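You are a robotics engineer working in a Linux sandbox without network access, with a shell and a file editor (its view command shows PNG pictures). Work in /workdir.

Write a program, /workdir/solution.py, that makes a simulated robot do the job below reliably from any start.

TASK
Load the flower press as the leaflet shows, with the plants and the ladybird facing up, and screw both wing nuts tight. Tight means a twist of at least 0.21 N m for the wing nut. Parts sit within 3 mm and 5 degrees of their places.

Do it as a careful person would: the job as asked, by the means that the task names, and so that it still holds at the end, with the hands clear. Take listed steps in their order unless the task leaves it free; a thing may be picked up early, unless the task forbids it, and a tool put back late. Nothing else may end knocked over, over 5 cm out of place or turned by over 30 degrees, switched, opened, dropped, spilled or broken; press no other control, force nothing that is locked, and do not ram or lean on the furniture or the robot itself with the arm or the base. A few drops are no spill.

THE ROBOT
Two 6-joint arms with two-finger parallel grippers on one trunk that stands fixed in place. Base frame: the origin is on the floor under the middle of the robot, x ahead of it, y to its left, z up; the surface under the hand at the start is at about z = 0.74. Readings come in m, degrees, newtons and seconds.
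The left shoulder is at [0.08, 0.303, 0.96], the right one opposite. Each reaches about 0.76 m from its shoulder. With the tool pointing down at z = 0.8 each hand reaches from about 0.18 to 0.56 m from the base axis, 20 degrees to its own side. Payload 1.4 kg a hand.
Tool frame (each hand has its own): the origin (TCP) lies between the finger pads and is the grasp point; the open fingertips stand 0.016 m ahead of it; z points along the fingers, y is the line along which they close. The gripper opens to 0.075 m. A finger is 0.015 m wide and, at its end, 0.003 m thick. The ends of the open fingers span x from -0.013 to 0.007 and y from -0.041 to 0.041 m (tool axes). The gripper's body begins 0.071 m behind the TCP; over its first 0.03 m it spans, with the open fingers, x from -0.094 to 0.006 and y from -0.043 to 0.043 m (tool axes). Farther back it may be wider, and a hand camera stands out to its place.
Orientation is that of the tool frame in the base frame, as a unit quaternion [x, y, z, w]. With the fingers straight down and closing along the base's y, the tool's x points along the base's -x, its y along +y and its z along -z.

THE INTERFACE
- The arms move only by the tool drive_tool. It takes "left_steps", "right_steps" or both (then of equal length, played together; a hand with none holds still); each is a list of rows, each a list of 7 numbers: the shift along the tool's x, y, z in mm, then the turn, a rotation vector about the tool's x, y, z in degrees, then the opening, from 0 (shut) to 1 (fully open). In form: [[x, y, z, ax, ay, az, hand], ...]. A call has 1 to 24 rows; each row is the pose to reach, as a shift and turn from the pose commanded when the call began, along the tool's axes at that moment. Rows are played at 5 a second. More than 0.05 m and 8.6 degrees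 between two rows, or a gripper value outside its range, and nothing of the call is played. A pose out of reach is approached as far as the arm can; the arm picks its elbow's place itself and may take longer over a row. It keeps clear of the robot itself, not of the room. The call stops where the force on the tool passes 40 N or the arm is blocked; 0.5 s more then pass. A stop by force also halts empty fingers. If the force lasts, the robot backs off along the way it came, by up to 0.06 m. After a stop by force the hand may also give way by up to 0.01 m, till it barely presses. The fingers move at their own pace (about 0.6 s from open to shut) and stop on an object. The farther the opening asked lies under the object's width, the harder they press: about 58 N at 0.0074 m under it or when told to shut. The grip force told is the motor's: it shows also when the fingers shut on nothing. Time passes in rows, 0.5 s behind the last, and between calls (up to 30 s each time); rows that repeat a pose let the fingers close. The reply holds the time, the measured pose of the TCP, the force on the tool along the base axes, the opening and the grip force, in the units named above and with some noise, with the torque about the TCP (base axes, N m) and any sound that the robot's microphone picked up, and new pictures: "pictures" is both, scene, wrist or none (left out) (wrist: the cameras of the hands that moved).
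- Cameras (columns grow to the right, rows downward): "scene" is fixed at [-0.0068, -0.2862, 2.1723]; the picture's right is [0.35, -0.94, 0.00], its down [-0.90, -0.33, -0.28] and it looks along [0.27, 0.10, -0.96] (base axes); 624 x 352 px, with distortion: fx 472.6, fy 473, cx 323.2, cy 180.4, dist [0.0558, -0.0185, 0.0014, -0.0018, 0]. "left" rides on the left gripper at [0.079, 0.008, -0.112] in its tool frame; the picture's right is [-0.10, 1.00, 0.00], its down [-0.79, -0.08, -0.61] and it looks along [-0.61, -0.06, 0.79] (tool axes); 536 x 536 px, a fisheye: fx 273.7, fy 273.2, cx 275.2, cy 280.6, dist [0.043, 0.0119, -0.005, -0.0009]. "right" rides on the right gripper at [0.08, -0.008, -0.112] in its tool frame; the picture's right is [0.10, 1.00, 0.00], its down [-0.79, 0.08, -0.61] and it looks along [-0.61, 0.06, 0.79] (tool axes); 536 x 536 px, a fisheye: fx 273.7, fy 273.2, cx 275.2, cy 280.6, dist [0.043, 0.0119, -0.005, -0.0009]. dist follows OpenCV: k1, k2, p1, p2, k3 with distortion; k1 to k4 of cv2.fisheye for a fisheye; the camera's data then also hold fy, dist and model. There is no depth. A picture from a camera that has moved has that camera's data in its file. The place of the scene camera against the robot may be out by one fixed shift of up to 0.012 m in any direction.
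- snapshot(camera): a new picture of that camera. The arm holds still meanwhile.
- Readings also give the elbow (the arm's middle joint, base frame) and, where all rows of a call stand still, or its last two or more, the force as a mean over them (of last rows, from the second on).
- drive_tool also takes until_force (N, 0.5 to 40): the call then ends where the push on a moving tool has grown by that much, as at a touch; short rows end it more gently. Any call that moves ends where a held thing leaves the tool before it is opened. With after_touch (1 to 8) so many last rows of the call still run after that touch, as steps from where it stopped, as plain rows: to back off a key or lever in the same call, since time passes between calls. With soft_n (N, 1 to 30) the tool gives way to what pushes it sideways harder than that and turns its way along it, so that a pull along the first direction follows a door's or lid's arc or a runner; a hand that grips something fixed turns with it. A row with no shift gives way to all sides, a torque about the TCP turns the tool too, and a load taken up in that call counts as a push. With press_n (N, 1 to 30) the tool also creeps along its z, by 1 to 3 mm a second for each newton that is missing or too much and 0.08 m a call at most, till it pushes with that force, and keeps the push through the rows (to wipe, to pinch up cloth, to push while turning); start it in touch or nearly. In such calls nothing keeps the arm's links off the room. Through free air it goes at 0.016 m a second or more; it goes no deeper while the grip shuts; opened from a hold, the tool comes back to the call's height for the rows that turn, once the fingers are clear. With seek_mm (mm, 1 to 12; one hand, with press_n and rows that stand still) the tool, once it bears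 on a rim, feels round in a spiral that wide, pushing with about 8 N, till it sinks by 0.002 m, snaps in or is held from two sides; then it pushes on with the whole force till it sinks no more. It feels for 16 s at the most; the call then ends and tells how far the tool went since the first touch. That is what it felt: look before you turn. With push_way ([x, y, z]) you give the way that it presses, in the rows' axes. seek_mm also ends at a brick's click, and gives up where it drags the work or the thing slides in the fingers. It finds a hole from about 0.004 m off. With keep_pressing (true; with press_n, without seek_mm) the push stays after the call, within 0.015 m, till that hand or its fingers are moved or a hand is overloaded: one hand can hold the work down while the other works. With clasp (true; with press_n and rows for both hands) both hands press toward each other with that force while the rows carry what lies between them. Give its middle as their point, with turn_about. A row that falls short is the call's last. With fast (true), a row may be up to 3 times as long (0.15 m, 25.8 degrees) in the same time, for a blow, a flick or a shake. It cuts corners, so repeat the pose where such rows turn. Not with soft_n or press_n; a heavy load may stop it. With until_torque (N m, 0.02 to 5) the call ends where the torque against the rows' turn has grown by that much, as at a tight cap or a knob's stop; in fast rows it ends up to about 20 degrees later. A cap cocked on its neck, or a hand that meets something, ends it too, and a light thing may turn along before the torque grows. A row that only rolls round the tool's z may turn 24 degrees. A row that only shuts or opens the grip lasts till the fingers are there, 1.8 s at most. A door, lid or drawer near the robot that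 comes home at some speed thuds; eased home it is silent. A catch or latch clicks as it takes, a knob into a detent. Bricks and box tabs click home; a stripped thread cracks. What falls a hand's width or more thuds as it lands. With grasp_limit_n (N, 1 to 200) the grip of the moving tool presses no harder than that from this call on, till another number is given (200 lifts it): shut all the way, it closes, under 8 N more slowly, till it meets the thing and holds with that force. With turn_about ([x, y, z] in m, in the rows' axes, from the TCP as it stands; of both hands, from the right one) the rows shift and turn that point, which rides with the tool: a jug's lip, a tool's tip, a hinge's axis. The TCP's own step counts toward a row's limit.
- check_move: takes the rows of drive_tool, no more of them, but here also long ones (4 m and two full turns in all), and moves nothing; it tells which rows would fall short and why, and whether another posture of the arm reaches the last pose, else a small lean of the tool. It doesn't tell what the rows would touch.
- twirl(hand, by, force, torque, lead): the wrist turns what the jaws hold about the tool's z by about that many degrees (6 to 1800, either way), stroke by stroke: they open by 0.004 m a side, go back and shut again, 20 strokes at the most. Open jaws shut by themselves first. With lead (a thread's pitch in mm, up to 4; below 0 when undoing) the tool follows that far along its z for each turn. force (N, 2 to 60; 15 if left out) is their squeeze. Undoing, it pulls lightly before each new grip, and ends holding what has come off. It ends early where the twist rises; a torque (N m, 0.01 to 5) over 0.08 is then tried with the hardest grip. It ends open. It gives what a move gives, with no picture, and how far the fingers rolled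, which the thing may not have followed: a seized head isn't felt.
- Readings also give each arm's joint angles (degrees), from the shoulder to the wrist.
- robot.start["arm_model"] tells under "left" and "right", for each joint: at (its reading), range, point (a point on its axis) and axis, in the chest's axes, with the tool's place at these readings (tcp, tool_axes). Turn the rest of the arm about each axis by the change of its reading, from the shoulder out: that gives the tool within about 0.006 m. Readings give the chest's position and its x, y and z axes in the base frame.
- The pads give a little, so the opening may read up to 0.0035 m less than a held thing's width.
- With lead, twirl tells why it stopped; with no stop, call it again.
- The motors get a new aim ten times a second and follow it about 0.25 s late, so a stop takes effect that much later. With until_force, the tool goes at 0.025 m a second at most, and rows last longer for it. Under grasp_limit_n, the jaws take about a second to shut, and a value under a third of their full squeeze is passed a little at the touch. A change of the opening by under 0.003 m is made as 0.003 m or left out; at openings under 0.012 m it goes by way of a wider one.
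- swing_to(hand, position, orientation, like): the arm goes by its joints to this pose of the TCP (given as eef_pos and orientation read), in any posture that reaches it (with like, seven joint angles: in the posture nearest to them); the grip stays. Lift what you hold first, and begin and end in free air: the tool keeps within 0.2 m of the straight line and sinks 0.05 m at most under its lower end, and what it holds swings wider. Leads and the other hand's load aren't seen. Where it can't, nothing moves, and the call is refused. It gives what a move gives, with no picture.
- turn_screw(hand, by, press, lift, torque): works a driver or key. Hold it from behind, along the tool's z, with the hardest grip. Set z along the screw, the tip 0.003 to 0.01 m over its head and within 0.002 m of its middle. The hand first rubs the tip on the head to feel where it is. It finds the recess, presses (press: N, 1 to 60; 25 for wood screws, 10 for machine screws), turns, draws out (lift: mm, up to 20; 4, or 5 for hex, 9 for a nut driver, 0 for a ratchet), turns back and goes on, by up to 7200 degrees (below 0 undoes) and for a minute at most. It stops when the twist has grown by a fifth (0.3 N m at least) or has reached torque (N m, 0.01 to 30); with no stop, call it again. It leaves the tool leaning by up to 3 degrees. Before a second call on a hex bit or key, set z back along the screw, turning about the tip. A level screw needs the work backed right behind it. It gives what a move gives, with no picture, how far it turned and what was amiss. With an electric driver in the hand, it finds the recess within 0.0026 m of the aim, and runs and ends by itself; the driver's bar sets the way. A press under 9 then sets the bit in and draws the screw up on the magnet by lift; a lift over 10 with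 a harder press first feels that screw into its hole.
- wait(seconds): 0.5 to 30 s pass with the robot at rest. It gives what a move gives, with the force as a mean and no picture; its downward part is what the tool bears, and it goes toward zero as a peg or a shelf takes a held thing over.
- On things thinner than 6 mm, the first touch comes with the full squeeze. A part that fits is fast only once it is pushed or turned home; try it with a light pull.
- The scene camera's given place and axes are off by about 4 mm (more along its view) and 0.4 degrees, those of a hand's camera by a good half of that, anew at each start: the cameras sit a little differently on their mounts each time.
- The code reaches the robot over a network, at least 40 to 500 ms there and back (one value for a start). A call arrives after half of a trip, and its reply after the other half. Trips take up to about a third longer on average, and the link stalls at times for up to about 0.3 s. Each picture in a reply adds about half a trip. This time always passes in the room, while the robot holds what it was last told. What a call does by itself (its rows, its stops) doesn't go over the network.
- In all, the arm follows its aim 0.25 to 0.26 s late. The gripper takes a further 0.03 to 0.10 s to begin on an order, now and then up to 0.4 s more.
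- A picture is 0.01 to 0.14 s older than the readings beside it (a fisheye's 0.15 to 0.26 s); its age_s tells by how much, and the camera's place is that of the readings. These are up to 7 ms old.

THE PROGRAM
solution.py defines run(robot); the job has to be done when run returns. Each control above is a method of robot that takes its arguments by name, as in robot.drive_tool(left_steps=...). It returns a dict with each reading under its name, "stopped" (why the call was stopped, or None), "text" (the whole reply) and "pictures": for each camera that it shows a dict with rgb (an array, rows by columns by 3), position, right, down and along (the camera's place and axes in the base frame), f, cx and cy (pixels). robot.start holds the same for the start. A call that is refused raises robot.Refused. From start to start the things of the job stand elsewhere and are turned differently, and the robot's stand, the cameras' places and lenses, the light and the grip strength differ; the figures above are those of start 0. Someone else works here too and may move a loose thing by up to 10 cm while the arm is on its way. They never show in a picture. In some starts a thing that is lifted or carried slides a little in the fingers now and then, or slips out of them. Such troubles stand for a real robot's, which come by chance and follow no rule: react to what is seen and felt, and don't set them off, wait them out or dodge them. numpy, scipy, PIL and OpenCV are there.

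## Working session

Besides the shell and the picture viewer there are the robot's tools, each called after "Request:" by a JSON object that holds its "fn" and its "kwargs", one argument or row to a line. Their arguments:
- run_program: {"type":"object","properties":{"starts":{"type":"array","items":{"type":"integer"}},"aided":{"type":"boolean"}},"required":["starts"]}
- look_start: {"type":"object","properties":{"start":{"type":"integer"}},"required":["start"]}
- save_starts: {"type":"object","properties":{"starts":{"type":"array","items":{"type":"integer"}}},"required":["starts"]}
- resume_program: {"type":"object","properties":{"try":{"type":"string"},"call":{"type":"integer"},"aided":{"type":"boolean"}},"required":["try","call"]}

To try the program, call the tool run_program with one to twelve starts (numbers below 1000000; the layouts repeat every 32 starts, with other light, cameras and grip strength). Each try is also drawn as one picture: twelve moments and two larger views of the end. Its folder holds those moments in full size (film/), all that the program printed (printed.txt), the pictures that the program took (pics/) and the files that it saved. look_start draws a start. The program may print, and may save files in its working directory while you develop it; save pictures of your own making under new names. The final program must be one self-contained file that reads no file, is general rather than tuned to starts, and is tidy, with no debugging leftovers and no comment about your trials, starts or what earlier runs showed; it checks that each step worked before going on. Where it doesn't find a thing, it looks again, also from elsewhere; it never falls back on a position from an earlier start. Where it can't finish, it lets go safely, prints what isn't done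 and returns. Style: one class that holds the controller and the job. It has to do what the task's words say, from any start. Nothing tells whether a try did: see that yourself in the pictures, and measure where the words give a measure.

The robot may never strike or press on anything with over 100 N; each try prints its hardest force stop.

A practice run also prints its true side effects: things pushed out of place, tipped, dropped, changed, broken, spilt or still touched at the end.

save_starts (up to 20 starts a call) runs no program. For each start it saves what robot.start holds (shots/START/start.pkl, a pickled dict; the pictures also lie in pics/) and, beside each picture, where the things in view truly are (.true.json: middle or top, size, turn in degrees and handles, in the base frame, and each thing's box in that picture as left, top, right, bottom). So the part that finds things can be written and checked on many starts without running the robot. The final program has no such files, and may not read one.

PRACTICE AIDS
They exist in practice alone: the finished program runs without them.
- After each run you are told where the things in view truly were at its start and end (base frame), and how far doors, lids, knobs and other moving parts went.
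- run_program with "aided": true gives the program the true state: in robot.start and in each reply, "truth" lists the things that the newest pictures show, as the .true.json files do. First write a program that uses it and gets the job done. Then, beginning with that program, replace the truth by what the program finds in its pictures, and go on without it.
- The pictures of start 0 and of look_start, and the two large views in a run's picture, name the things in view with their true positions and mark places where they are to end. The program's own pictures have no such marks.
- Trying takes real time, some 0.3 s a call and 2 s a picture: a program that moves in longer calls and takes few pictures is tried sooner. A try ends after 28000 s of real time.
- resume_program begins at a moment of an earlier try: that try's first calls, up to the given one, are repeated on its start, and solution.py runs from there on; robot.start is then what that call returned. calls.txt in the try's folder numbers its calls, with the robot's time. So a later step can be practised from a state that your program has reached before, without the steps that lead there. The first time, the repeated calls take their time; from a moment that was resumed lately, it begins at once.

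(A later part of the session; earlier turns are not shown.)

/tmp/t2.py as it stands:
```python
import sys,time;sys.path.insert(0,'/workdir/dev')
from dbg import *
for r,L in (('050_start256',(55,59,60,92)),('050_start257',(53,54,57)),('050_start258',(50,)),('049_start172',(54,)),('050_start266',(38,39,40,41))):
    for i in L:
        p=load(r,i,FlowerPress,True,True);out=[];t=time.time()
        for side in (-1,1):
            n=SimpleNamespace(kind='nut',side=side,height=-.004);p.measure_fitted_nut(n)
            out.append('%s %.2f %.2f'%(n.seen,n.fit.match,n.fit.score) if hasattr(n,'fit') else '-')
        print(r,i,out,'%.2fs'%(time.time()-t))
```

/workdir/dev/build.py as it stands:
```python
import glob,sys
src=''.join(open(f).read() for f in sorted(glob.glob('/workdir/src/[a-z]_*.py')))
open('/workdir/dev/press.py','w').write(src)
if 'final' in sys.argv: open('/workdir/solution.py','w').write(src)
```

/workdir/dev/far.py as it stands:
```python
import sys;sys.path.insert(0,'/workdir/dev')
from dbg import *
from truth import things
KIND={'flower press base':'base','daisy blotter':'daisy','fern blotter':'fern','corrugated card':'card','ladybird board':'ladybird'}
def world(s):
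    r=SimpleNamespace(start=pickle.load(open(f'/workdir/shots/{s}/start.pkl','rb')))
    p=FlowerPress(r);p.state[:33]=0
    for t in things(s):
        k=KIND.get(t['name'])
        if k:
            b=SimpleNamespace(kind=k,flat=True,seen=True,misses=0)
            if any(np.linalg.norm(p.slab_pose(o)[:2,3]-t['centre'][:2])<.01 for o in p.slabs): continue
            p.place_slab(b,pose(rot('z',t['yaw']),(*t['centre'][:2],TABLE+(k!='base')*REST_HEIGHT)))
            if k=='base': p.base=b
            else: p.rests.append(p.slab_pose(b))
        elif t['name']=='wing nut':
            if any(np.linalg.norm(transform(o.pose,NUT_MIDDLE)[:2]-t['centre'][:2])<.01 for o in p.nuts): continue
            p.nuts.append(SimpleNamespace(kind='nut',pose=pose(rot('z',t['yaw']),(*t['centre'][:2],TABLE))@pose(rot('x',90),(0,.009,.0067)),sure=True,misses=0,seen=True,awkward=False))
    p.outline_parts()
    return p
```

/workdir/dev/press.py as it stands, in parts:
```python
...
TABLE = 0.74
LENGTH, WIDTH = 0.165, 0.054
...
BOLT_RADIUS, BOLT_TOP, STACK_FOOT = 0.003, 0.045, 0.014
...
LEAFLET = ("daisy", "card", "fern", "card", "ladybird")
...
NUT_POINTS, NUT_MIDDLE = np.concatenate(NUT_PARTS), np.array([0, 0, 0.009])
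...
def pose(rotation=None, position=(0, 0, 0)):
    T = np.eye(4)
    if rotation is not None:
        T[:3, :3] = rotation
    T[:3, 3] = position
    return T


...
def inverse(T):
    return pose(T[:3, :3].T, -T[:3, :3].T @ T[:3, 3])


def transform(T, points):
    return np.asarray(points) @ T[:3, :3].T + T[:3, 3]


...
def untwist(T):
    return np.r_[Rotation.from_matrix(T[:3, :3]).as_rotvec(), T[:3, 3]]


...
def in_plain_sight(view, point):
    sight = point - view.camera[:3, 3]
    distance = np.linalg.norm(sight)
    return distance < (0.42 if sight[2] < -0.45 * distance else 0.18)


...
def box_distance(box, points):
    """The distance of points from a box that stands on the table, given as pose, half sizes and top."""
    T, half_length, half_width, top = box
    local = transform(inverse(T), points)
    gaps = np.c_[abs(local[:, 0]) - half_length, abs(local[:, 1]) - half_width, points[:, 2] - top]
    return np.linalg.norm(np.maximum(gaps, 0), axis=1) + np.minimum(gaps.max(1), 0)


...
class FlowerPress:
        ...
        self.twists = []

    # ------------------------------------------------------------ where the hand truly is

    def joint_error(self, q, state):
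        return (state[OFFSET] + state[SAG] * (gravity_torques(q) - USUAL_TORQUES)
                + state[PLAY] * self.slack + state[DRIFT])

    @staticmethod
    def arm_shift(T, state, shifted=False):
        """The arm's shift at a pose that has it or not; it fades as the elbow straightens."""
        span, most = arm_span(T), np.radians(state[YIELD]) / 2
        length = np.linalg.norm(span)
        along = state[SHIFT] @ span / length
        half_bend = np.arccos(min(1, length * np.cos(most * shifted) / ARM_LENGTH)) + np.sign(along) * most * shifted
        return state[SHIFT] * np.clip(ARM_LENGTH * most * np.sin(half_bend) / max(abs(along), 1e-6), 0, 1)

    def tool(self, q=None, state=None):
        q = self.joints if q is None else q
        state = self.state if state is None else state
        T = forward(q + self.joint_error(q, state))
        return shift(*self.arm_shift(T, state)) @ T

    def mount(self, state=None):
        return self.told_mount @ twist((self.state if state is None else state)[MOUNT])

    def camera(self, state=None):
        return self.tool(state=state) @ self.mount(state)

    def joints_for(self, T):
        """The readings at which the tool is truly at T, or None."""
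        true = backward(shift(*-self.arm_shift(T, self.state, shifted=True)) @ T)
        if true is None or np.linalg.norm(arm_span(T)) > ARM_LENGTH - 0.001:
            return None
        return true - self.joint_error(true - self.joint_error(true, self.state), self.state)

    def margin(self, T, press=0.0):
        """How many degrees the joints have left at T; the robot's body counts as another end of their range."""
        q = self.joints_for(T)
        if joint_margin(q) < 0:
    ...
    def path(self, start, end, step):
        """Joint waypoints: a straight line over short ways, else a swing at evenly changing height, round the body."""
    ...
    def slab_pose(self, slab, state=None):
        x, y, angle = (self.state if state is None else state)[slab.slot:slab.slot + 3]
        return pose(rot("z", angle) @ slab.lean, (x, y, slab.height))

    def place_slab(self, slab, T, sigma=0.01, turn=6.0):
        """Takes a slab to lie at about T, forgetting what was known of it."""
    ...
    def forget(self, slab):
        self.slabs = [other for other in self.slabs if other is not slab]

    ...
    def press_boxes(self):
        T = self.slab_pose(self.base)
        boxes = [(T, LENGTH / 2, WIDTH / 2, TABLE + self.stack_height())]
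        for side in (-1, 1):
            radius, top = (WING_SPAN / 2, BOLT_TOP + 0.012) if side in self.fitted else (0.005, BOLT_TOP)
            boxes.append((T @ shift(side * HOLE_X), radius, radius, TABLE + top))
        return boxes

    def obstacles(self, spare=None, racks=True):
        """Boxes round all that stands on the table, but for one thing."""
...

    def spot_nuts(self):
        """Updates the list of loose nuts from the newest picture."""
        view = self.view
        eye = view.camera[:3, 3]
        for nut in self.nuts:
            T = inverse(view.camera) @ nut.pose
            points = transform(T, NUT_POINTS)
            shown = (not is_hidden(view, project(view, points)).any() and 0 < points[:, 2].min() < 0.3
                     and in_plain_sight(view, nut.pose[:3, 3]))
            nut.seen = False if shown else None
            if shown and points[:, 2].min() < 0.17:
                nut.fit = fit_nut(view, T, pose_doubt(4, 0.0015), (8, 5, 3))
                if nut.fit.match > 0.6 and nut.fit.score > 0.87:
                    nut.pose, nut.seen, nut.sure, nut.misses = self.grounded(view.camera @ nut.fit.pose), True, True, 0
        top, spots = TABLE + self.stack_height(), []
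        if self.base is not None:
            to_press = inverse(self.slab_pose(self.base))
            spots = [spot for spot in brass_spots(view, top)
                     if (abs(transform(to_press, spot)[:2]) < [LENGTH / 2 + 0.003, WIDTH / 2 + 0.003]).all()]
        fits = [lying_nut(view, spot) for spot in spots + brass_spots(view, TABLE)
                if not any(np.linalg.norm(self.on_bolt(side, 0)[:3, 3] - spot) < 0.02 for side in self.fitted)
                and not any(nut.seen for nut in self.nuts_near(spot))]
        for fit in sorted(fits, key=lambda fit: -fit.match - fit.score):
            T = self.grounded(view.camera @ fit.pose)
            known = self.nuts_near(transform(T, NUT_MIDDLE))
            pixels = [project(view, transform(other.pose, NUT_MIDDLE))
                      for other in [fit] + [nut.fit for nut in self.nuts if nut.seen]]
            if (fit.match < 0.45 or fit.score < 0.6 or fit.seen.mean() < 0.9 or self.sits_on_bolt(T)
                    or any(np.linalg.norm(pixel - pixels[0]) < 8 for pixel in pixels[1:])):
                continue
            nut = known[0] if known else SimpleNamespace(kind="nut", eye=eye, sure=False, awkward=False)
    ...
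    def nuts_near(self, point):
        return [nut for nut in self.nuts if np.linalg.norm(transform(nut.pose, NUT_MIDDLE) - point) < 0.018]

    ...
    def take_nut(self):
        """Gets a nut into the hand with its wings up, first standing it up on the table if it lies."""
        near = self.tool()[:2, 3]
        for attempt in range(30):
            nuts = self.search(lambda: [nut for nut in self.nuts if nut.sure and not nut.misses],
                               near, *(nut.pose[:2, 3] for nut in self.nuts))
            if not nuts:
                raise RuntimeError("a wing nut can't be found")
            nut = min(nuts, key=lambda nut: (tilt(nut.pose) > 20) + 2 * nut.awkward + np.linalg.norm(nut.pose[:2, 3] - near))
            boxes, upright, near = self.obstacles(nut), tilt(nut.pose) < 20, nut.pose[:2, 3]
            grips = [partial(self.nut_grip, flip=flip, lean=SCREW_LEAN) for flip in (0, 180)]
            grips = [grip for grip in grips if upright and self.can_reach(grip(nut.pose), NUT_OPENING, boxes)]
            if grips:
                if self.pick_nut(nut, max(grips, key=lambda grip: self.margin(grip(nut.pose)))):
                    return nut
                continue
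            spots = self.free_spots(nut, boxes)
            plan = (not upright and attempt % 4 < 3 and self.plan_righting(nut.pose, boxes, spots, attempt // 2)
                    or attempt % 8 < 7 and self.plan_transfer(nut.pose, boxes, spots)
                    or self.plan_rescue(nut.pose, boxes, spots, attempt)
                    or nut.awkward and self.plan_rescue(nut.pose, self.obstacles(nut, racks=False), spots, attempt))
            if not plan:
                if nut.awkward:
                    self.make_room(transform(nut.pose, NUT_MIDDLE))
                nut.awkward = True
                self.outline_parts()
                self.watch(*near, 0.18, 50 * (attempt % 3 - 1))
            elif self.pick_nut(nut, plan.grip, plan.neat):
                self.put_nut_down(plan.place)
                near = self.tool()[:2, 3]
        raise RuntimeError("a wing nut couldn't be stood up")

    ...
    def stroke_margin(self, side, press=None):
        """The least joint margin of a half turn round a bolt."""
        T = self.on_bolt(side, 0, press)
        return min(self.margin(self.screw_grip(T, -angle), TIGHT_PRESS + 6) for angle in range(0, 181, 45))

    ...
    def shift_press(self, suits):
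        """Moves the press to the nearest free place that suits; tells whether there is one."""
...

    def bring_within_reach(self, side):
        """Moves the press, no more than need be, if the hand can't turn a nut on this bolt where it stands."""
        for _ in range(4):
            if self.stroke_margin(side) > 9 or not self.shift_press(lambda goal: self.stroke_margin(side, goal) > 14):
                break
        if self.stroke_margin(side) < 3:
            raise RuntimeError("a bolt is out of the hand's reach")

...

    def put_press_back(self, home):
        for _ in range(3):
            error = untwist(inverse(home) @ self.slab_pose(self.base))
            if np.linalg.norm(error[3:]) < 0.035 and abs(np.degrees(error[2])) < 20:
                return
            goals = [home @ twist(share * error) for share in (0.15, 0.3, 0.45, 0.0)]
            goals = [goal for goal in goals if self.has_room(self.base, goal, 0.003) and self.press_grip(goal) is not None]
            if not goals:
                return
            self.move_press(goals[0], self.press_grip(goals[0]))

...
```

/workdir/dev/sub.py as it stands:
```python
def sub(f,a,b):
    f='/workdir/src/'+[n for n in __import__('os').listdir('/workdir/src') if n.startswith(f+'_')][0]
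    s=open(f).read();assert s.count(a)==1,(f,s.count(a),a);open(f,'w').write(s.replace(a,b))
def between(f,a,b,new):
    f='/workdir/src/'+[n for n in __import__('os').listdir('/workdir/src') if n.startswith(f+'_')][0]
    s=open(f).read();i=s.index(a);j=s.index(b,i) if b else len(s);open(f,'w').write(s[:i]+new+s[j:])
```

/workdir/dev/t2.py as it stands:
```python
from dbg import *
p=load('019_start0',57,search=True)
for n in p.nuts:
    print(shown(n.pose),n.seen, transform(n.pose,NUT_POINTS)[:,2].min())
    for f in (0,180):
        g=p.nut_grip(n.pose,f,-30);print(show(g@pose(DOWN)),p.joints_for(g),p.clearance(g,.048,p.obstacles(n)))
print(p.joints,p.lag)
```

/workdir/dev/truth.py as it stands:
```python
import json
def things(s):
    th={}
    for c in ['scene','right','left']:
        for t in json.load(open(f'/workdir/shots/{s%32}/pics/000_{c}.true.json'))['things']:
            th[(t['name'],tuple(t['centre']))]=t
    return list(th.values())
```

```bash
cd /workdir && ls runs/051_start283/pics | grep -c right.png; cat dev/pc.py; sed -n 1,66p src/e_sheets.py; grep -n "def has_room" -A12 src/*.py | cut -d- -f3-
```

```text
126
# pc.py RUN from to [step] [cols] [size]: contact sheet of a final run's pictures, with the tool's place
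import sys,glob,json,cv2,numpy as np
run,a,b=sys.argv[1],int(sys.argv[2]),int(sys.argv[3]);step,cols,size=(list(map(int,sys.argv[4:]))+[1,6,230][len(sys.argv)-4:])
fs=sorted((int(f.split('/')[-1].split('_')[0]),f) for f in glob.glob(f'/workdir/runs/{run}/pics/*_right.png'))
fs=[x for x in fs if a<=x[0]<=b][::step];ims=[]
for n,f in fs:
    j=json.load(open(f[:-3]+'json'));R=np.array([j['right'],j['down'],j['along']]).T
    M=np.array([[.1,1,0],[-.79,.08,-.61],[-.61,.06,.79]]).T;Rt=R@M.T;p=np.array(j['position'])-Rt@[.08,-.008,-.112]
    im=cv2.resize(cv2.imread(f),(size,size),interpolation=cv2.INTER_AREA);cv2.putText(im,'%d: %.0f %.0f %.0f'%(n,*p*1e3),(2,size-6),0,.45,(0,255,255),1);ims.append(im)
ims+=[ims[0]*0]*(-len(ims)%cols)
cv2.imwrite('/workdir/view/a.jpg',np.vstack([np.hstack(ims[k:k+cols]) for k in range(0,len(ims),cols)]));print([n for n,_ in fs])
    # ------------------------------------------------------------ keeping clear

    def press_boxes(self):
        T = self.slab_pose(self.base)
        boxes = [(T, LENGTH / 2, WIDTH / 2, TABLE + self.stack_height())]
        for side in (-1, 1):
            radius, top = (WING_SPAN / 2, BOLT_TOP + 0.012) if side in self.fitted else (0.005, BOLT_TOP)
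            boxes.append((T @ shift(side * HOLE_X), radius, radius, TABLE + top))
        return boxes

    def obstacles(self, spare=None, racks=True):
        """Boxes round all that stands on the table, but for one thing."""
        boxes = [] if spare is self.base else self.press_boxes()
        for slab in self.slabs:
            if slab is not spare and slab is not self.base:
                boxes.append((self.slab_pose(slab), LENGTH / 2, WIDTH / 2, slab.height + THICKNESS[slab.kind]))
        for T in self.rests * racks:
            boxes += [(T @ shift(x), 0.005, 0.045, TABLE + REST_HEIGHT) for x in (-0.048, 0.048)]
            boxes.append((T, 0.048, 0.045, TABLE + 0.004))
        for nut in self.nuts:
            if nut is not spare and not nut.misses:
                middle = transform(nut.pose, NUT_MIDDLE)
                boxes.append((pose(rot("z", heading(nut.pose)), (*middle[:2], 0)), WING_SPAN / 2, 0.01, middle[2] + 0.009))
        return boxes

    def clearance(self, T, opening, boxes):
        """How much room the hand has left, after an allowance that grows away from the fingertips."""
        local = hand_points(opening)
        points = transform(T, local)
        room = points[:, 2] - TABLE
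        room = np.minimum(room, self.leaflet_foot + 0.65 * room - points[:, 0])
        for box in boxes:
            if np.linalg.norm(box[0][:2, 3] - T[:2, 3]) < 0.28:
                room = np.minimum(room, box_distance(box, points))
        return (room - 0.0005 - 0.06 * (FINGERTIP - local[:, 2])).min()

    def can_reach(self, T, opening, boxes):
        """Whether the hand can come down to T and work there."""
        return (self.margin(T) > 4 and self.margin(shift(z=0.02) @ T) > 1
                and self.clearance(shift(z=0.002) @ T, opening, boxes) > 0)

    def has_room(self, slab, T, room):
        """Whether a slab at T would lie on the table with so much room round it."""
        points = transform(T, slab_points(17, room) + [0, 0, 0.001])
        return (self.on_table(points, -0.015 - room)
                and all(box_distance(box, points).min() > 0 for box in self.obstacles(slab)))

    def table_spots(self, boxes):
        """Points among the parts that have room round them and are easy to reach, the best first."""
        spots = np.array([(x, y, TABLE) for x in np.arange(0.24, 0.56, 0.02) for y in np.arange(-0.6, -0.03, 0.02)
                          if self.on_table((x, y), 0.015)])
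        room = np.min([box_distance(box, spots) for box in boxes], axis=0)
        merit = np.minimum(room, 0.07) - 0.3 * abs(reach_of(spots.T) - 0.36)
        return [spots[k] for k in np.argsort(-merit) if room[k] > 0.03]

    def raised(self, T, height):
        """T lifted by height and, where the arm can't reach that, drawn toward the robot as well."""
        inward = ARM_FOOT - T[:3, 3]
        inward = inward * [1, 1, 0] / np.hypot(*inward[:2])
        for share in np.arange(0, 2, 0.125):
            lifted = shift(*(height * (share * inward + [0, 0, 1]))) @ T
            if self.margin(lifted) > 1:
                break
        return lifted

    def travel(self, T, height=0.085, **options):
src/e_sheets.py:42:    def has_room(self, slab, T, room):
        """Whether a slab at T would lie on the table with so much room round it."""
        points = transform(T, slab_points(17, room) + [0, 0, 0.001])
        return (self.on_table(points, -0.015 - room)
                and all(box_distance(box, points).min() > 0 for box in self.obstacles(slab)))

    def table_spots(self, boxes):
        """Points among the parts that have room round them and are easy to reach, the best first."""
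        spots = np.array([(x, y, TABLE) for x in np.arange(0.24, 0.56, 0.02) for y in np.arange(-0.6, -0.03, 0.02)
                          if self.on_table((x, y), 0.015)])
        room = np.min([box_distance(box, spots) for box in boxes], axis=0)
        merit = np.minimum(room, 0.07) - 0.3 * abs(reach_of(spots.T) - 0.36)
        return [spots[k] for k in np.argsort(-merit) if room[k] > 0.03]
```

```bash
cd /workdir && python dev/pc.py 051_start283 340 520 2 7 200
```

```text
[348, 362, 377, 389, 404, 429, 453, 457, 461, 465, 470, 474, 478, 482, 487, 491, 495, 499, 504, 508, 512, 516]
```

View /workdir/view/a.jpg

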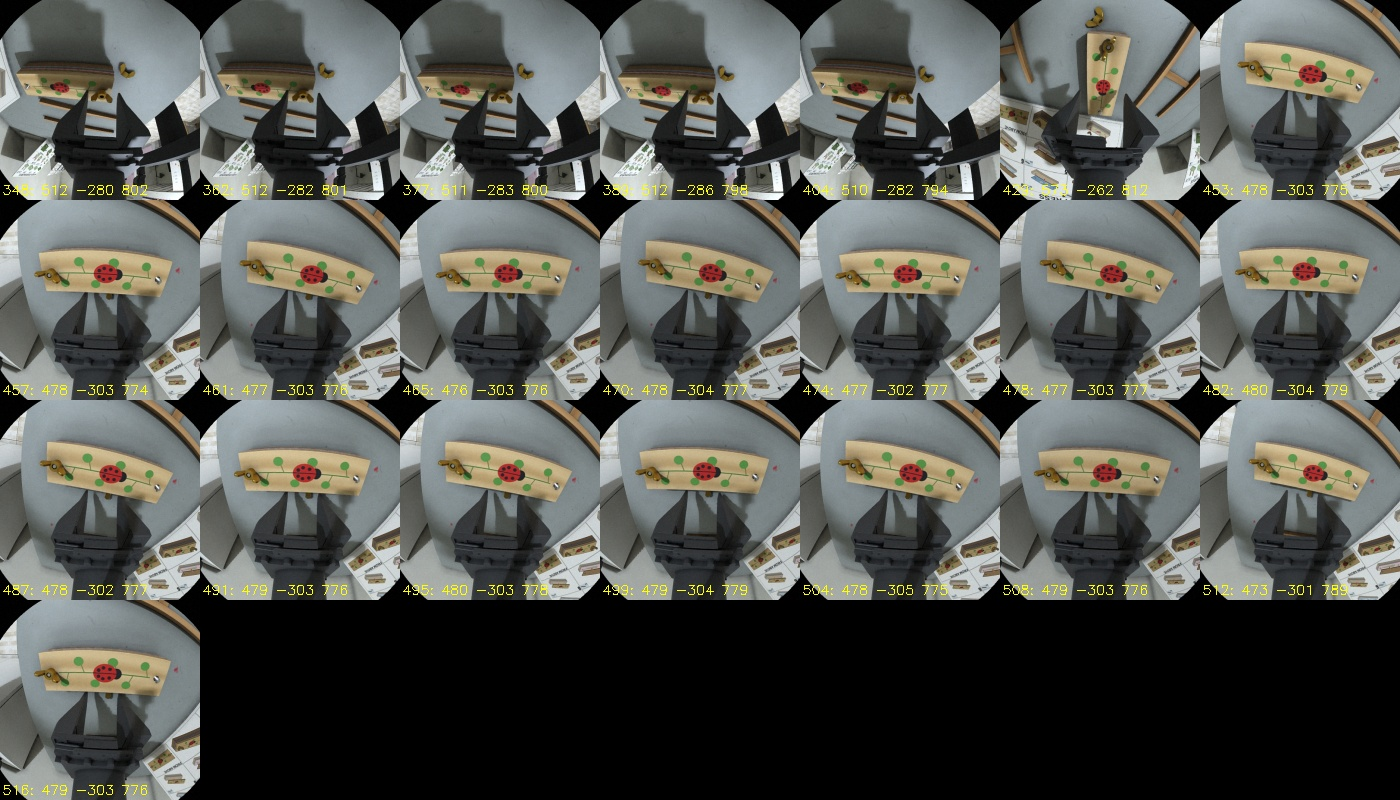

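```bash
cd /workdir && python - <<'EOF'
import sys;sys.path.insert(0,'dev')
from sub import *
sub('f','''    def spot_nuts(self):
''','''    def is_behind_press(self, nut):
        """Whether the press hides a good part of a nut in the newest picture."""
        if self.base is None:
            return False
        points = transform(nut.pose, NUT_POINTS)
        sight = self.view.camera[:3, 3] - nut.pose[:3, 3]
        depths = [box_distance(self.press_boxes()[0], points + height * sight / sight[2])
                  for height in np.arange(0.005, BOLT_TOP, 0.005)]
        return (np.min(depths, axis=0) < -0.001).mean() > 0.2

    def spot_nuts(self):
''')
sub('f','''                     and in_plain_sight(view, nut.pose[:3, 3]))
''','''                     and in_plain_sight(view, nut.pose[:3, 3]) and not self.is_behind_press(nut))
''')
sub('f','''                and not any(nut.seen for nut in self.nuts_near(spot))]
''','''                and not any(nut.seen or nut.sure and self.is_behind_press(nut) for nut in self.nuts_near(spot))]
''')
sub('f','''            boxes, upright, near = self.obstacles(nut)''','''            if attempt % 8 == 5:
                self.make_room(nut)
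            boxes, upright, near = self.obstacles(nut)''')
sub('f','self.make_room(transform(nut.pose, NUT_MIDDLE))','self.make_room(nut)')
between('g','    def bring_within_reach(self, side):','    def put_press_back(self, home):','''    @staticmethod
    def leaves_room(press, nuts):
        """Whether the press at a pose leaves the hand room to pick up these nuts."""
        box = (press, LENGTH / 2, WIDTH / 2, TABLE + BOLT_TOP)
        return all(box_distance(box, transform(nut.pose, NUT_MIDDLE)[None])[0] > 0.04 for nut in nuts)

    def bring_within_reach(self, side):
        """Moves the press, no more than need be, if the hand can't turn a nut on this bolt where it stands."""
        def suits(goal, nuts=()):
            return self.leaves_room(goal, nuts) and self.stroke_margin(side, goal) > 14

        for _ in range(4):
            loose = [nut for nut in self.nuts if nut.sure and not nut.misses]
            if self.stroke_margin(side) > 9 or not (self.shift_press(partial(suits, nuts=loose)) or self.shift_press(suits)):
                break
        if self.stroke_margin(side) < 3:
            raise RuntimeError("a bolt is out of the hand's reach")

    def make_room(self, nut):
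        """Moves the press away from a nut that lies on the table too close to it."""
        if nut.pose[2, 3] < TABLE + 0.025 and not self.leaves_room(self.slab_pose(self.base), [nut]):
            self.shift_press(partial(self.leaves_room, nuts=[nut]))

''')
EOF
grep -n "make_room" src/*.py; grep -n "def box_distance" -A8 src/*.py | cut -d- -f3-; python dev/build.py; cat dev/far2.py
```

```text
src/f_nuts.py:272:                self.make_room(nut)
src/f_nuts.py:287:                    self.make_room(nut)
src/g_screw.py:78:    def make_room(self, nut):
src/b_vision.py:438:def box_distance(box, points):
    """The distance of points from a box that stands on the table, given as pose, half sizes and top."""
    T, half_length, half_width, top = box
    local = transform(inverse(T), points)
    gaps = np.c_[abs(local[:, 0]) - half_length, abs(local[:, 1]) - half_width, points[:, 2] - top]
    return np.linalg.norm(np.maximum(gaps, 0), axis=1) + np.minimum(gaps.max(1), 0)


# The robot's trunk and the right arm's foot as boxes, and the corners of the open hand.
import sys;sys.path.insert(0,'/workdir/dev')
from far import *
from multiprocessing import Pool
def fake(p,log):
    def slide_sheet(b,push):
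        d=(push.end-push.start)[:3,3];d*=(1-.008/np.linalg.norm(d))*(.6 if push.press else 1);T=p.slab_pose(b)
        if not b.flat: T=pose(rot('z',heading(T)),(*T[:2,3],TABLE))
        p.place_slab(b,shift(*d)@T);b.flat=True;log.append('%s%.0f(o%.0f)'%('drag' if push.press else '>',1e3*np.linalg.norm(d),1e3*push.opening))
    def carry_sheet(b,grip,place):
        T=place@inverse(grip);h=TABLE+REST_HEIGHT*any(np.linalg.norm((r-T)[:2,3])<.005 for r in p.rests);p.place_slab(b,pose(rot('z',heading(T)),(*T[:2,3],h)));b.flat=True
        log.append('carry %s a%.0f to %.0f %.0f %.0f h%.0f'%(b.kind,grip[0,3]*1e3,*T[:2,3]*1e3,h*1e3,heading(T)))
    p.slide_sheet,p.carry_sheet=slide_sheet,carry_sheet
def solve(p,b):
    log=[];fake(p,log);f=0
    for i in range(6):
        T=p.slab_pose(b);pl=p.plan_sheet(b,T)
        if pl is not None and pl.strain<=7: break
        log.append('r%.2f %s'%(reach_of(T[:3,3]),'NONE' if pl is None else '%.0f'%pl.strain))
        if not p.free_sheet(b,pl is None,f): log.append('stuck');break
        f+=pl is None
    return pl,' '.join(log)
def one(s):
    p=world(s);out=[];p.choose_way_round()
    for k in LEAFLET:
        b=min([b for b in p.slabs if b.kind==k],key=lambda b:p.slab_pose(b)[1,3]);pl,t=solve(p,b)
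        if t or pl.strain>4 or (pl.turned!=p.turned and k!='card'): out.append(k[:4]+' '+t+(' FAIL' if pl is None else ' s%.0f%s'%(pl.strain,'T'*(pl.turned!=p.turned and k!='card'))))
        p.forget(b);p.stack.append(k)
    t=''
    for n in p.nuts:
        boxes=p.obstacles(n);sp=p.free_spots(n,boxes)
        for f in (0,180):
            T=n.pose@shift(z=.009)@pose(rot('y',f))@shift(z=-.009)
            t+='R' if p.plan_righting(T,boxes,sp) else 'T' if p.plan_transfer(T,boxes,sp) else 'FAIL'
    return '%d %s %s'%(s,t,' | '.join(out))
if __name__=='__main__':
    for l in Pool(2).imap(one,[int(a) for a in sys.argv[1:]] or range(32)): print(l)
```

```bash
cd /workdir && cat > dev/far3.py <<'EOF'
import sys,time;sys.path.insert(0,'/workdir/dev')
from far import *
from multiprocessing import Pool
def one(s):
    out=[]
    for keep in (0,1):
        p=world(s)
        for k in LEAFLET:
            p.forget([b for b in p.slabs if b.kind==k][0]);p.stack.append(k)
        for n in p.nuts: n.sure=True
        home=p.slab_pose(p.base);log=[]
        def mv(goal,grip):
            e=untwist(inverse(p.slab_pose(p.base))@goal);log.append('%.0f/%.0f%s'%(1e3*np.linalg.norm(e[3:]),np.degrees(e[2]),'' if p.leaves_room(goal,p.nuts) else '!'));p.place_slab(p.base,goal)
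        p.move_press=mv;t=time.time()
        try:
            for i in range(2):
                side=max({-1,1}-set(p.fitted),key=p.stroke_margin);p.bring_within_reach(side);p.fitted[side]=None;p.nuts=[p.nuts[keep]] if i==0 else [];log.append(';')
            p.put_press_back(home)
        except RuntimeError as e: log.append('FAIL')
        e=untwist(inverse(home)@p.slab_pose(p.base))
        if len(log)>2: out.append(' '.join(log)+' end %.0f/%.0f %.0fs'%(1e3*np.linalg.norm(e[3:]),np.degrees(e[2]),time.time()-t))
    return '%d %s'%(s,' | '.join(out)) if out else ''
if __name__=='__main__':
    for l in Pool(2).imap(one,range(32)):
        if l: print(l)
EOF
timeout 550 python dev/far3.py
```

```text
3 ; 50/0 ; 43/0 end 8/-0 1s | ; 50/0 ; 43/0 end 8/-0 1s
4 0/-15 ; 10/60 ; 9/-38 end 2/7 1s | 0/-15 ; 10/60 ; 9/-38 end 2/7 1s
7 ; 71/0 ; 60/0 end 11/0 0s | ; 71/0 ; 60/0 end 11/0 0s
18 ; 103/0 ; 88/0 end 15/0 0s | ; 90/0 ; 76/0 end 13/0 0s
27 ; 100/0 ; 85/0 end 15/-0 0s | ; 117/0 ; 99/0 end 18/-0 0s
31 ; 90/0 ; 76/0 end 13/0 0s | ; 90/0 ; 76/0 end 13/0 0s
```

```bash
cd /workdir && printf "import sys;sys.path.insert(0,'/workdir/dev')\nfrom dbg import *\ndef run(robot): whole(robot,lose=(30,),nuts=(8,9))\n" > solution.py && python -c "import solution" && python /tmp/t2.py | head -2
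```

```text
050_start256 55 ['False 0.00 0.17', 'True 0.76 0.75'] 0.08s
050_start256 59 ['None 0.00 0.18', 'None 0.00 0.00'] 0.08s
```

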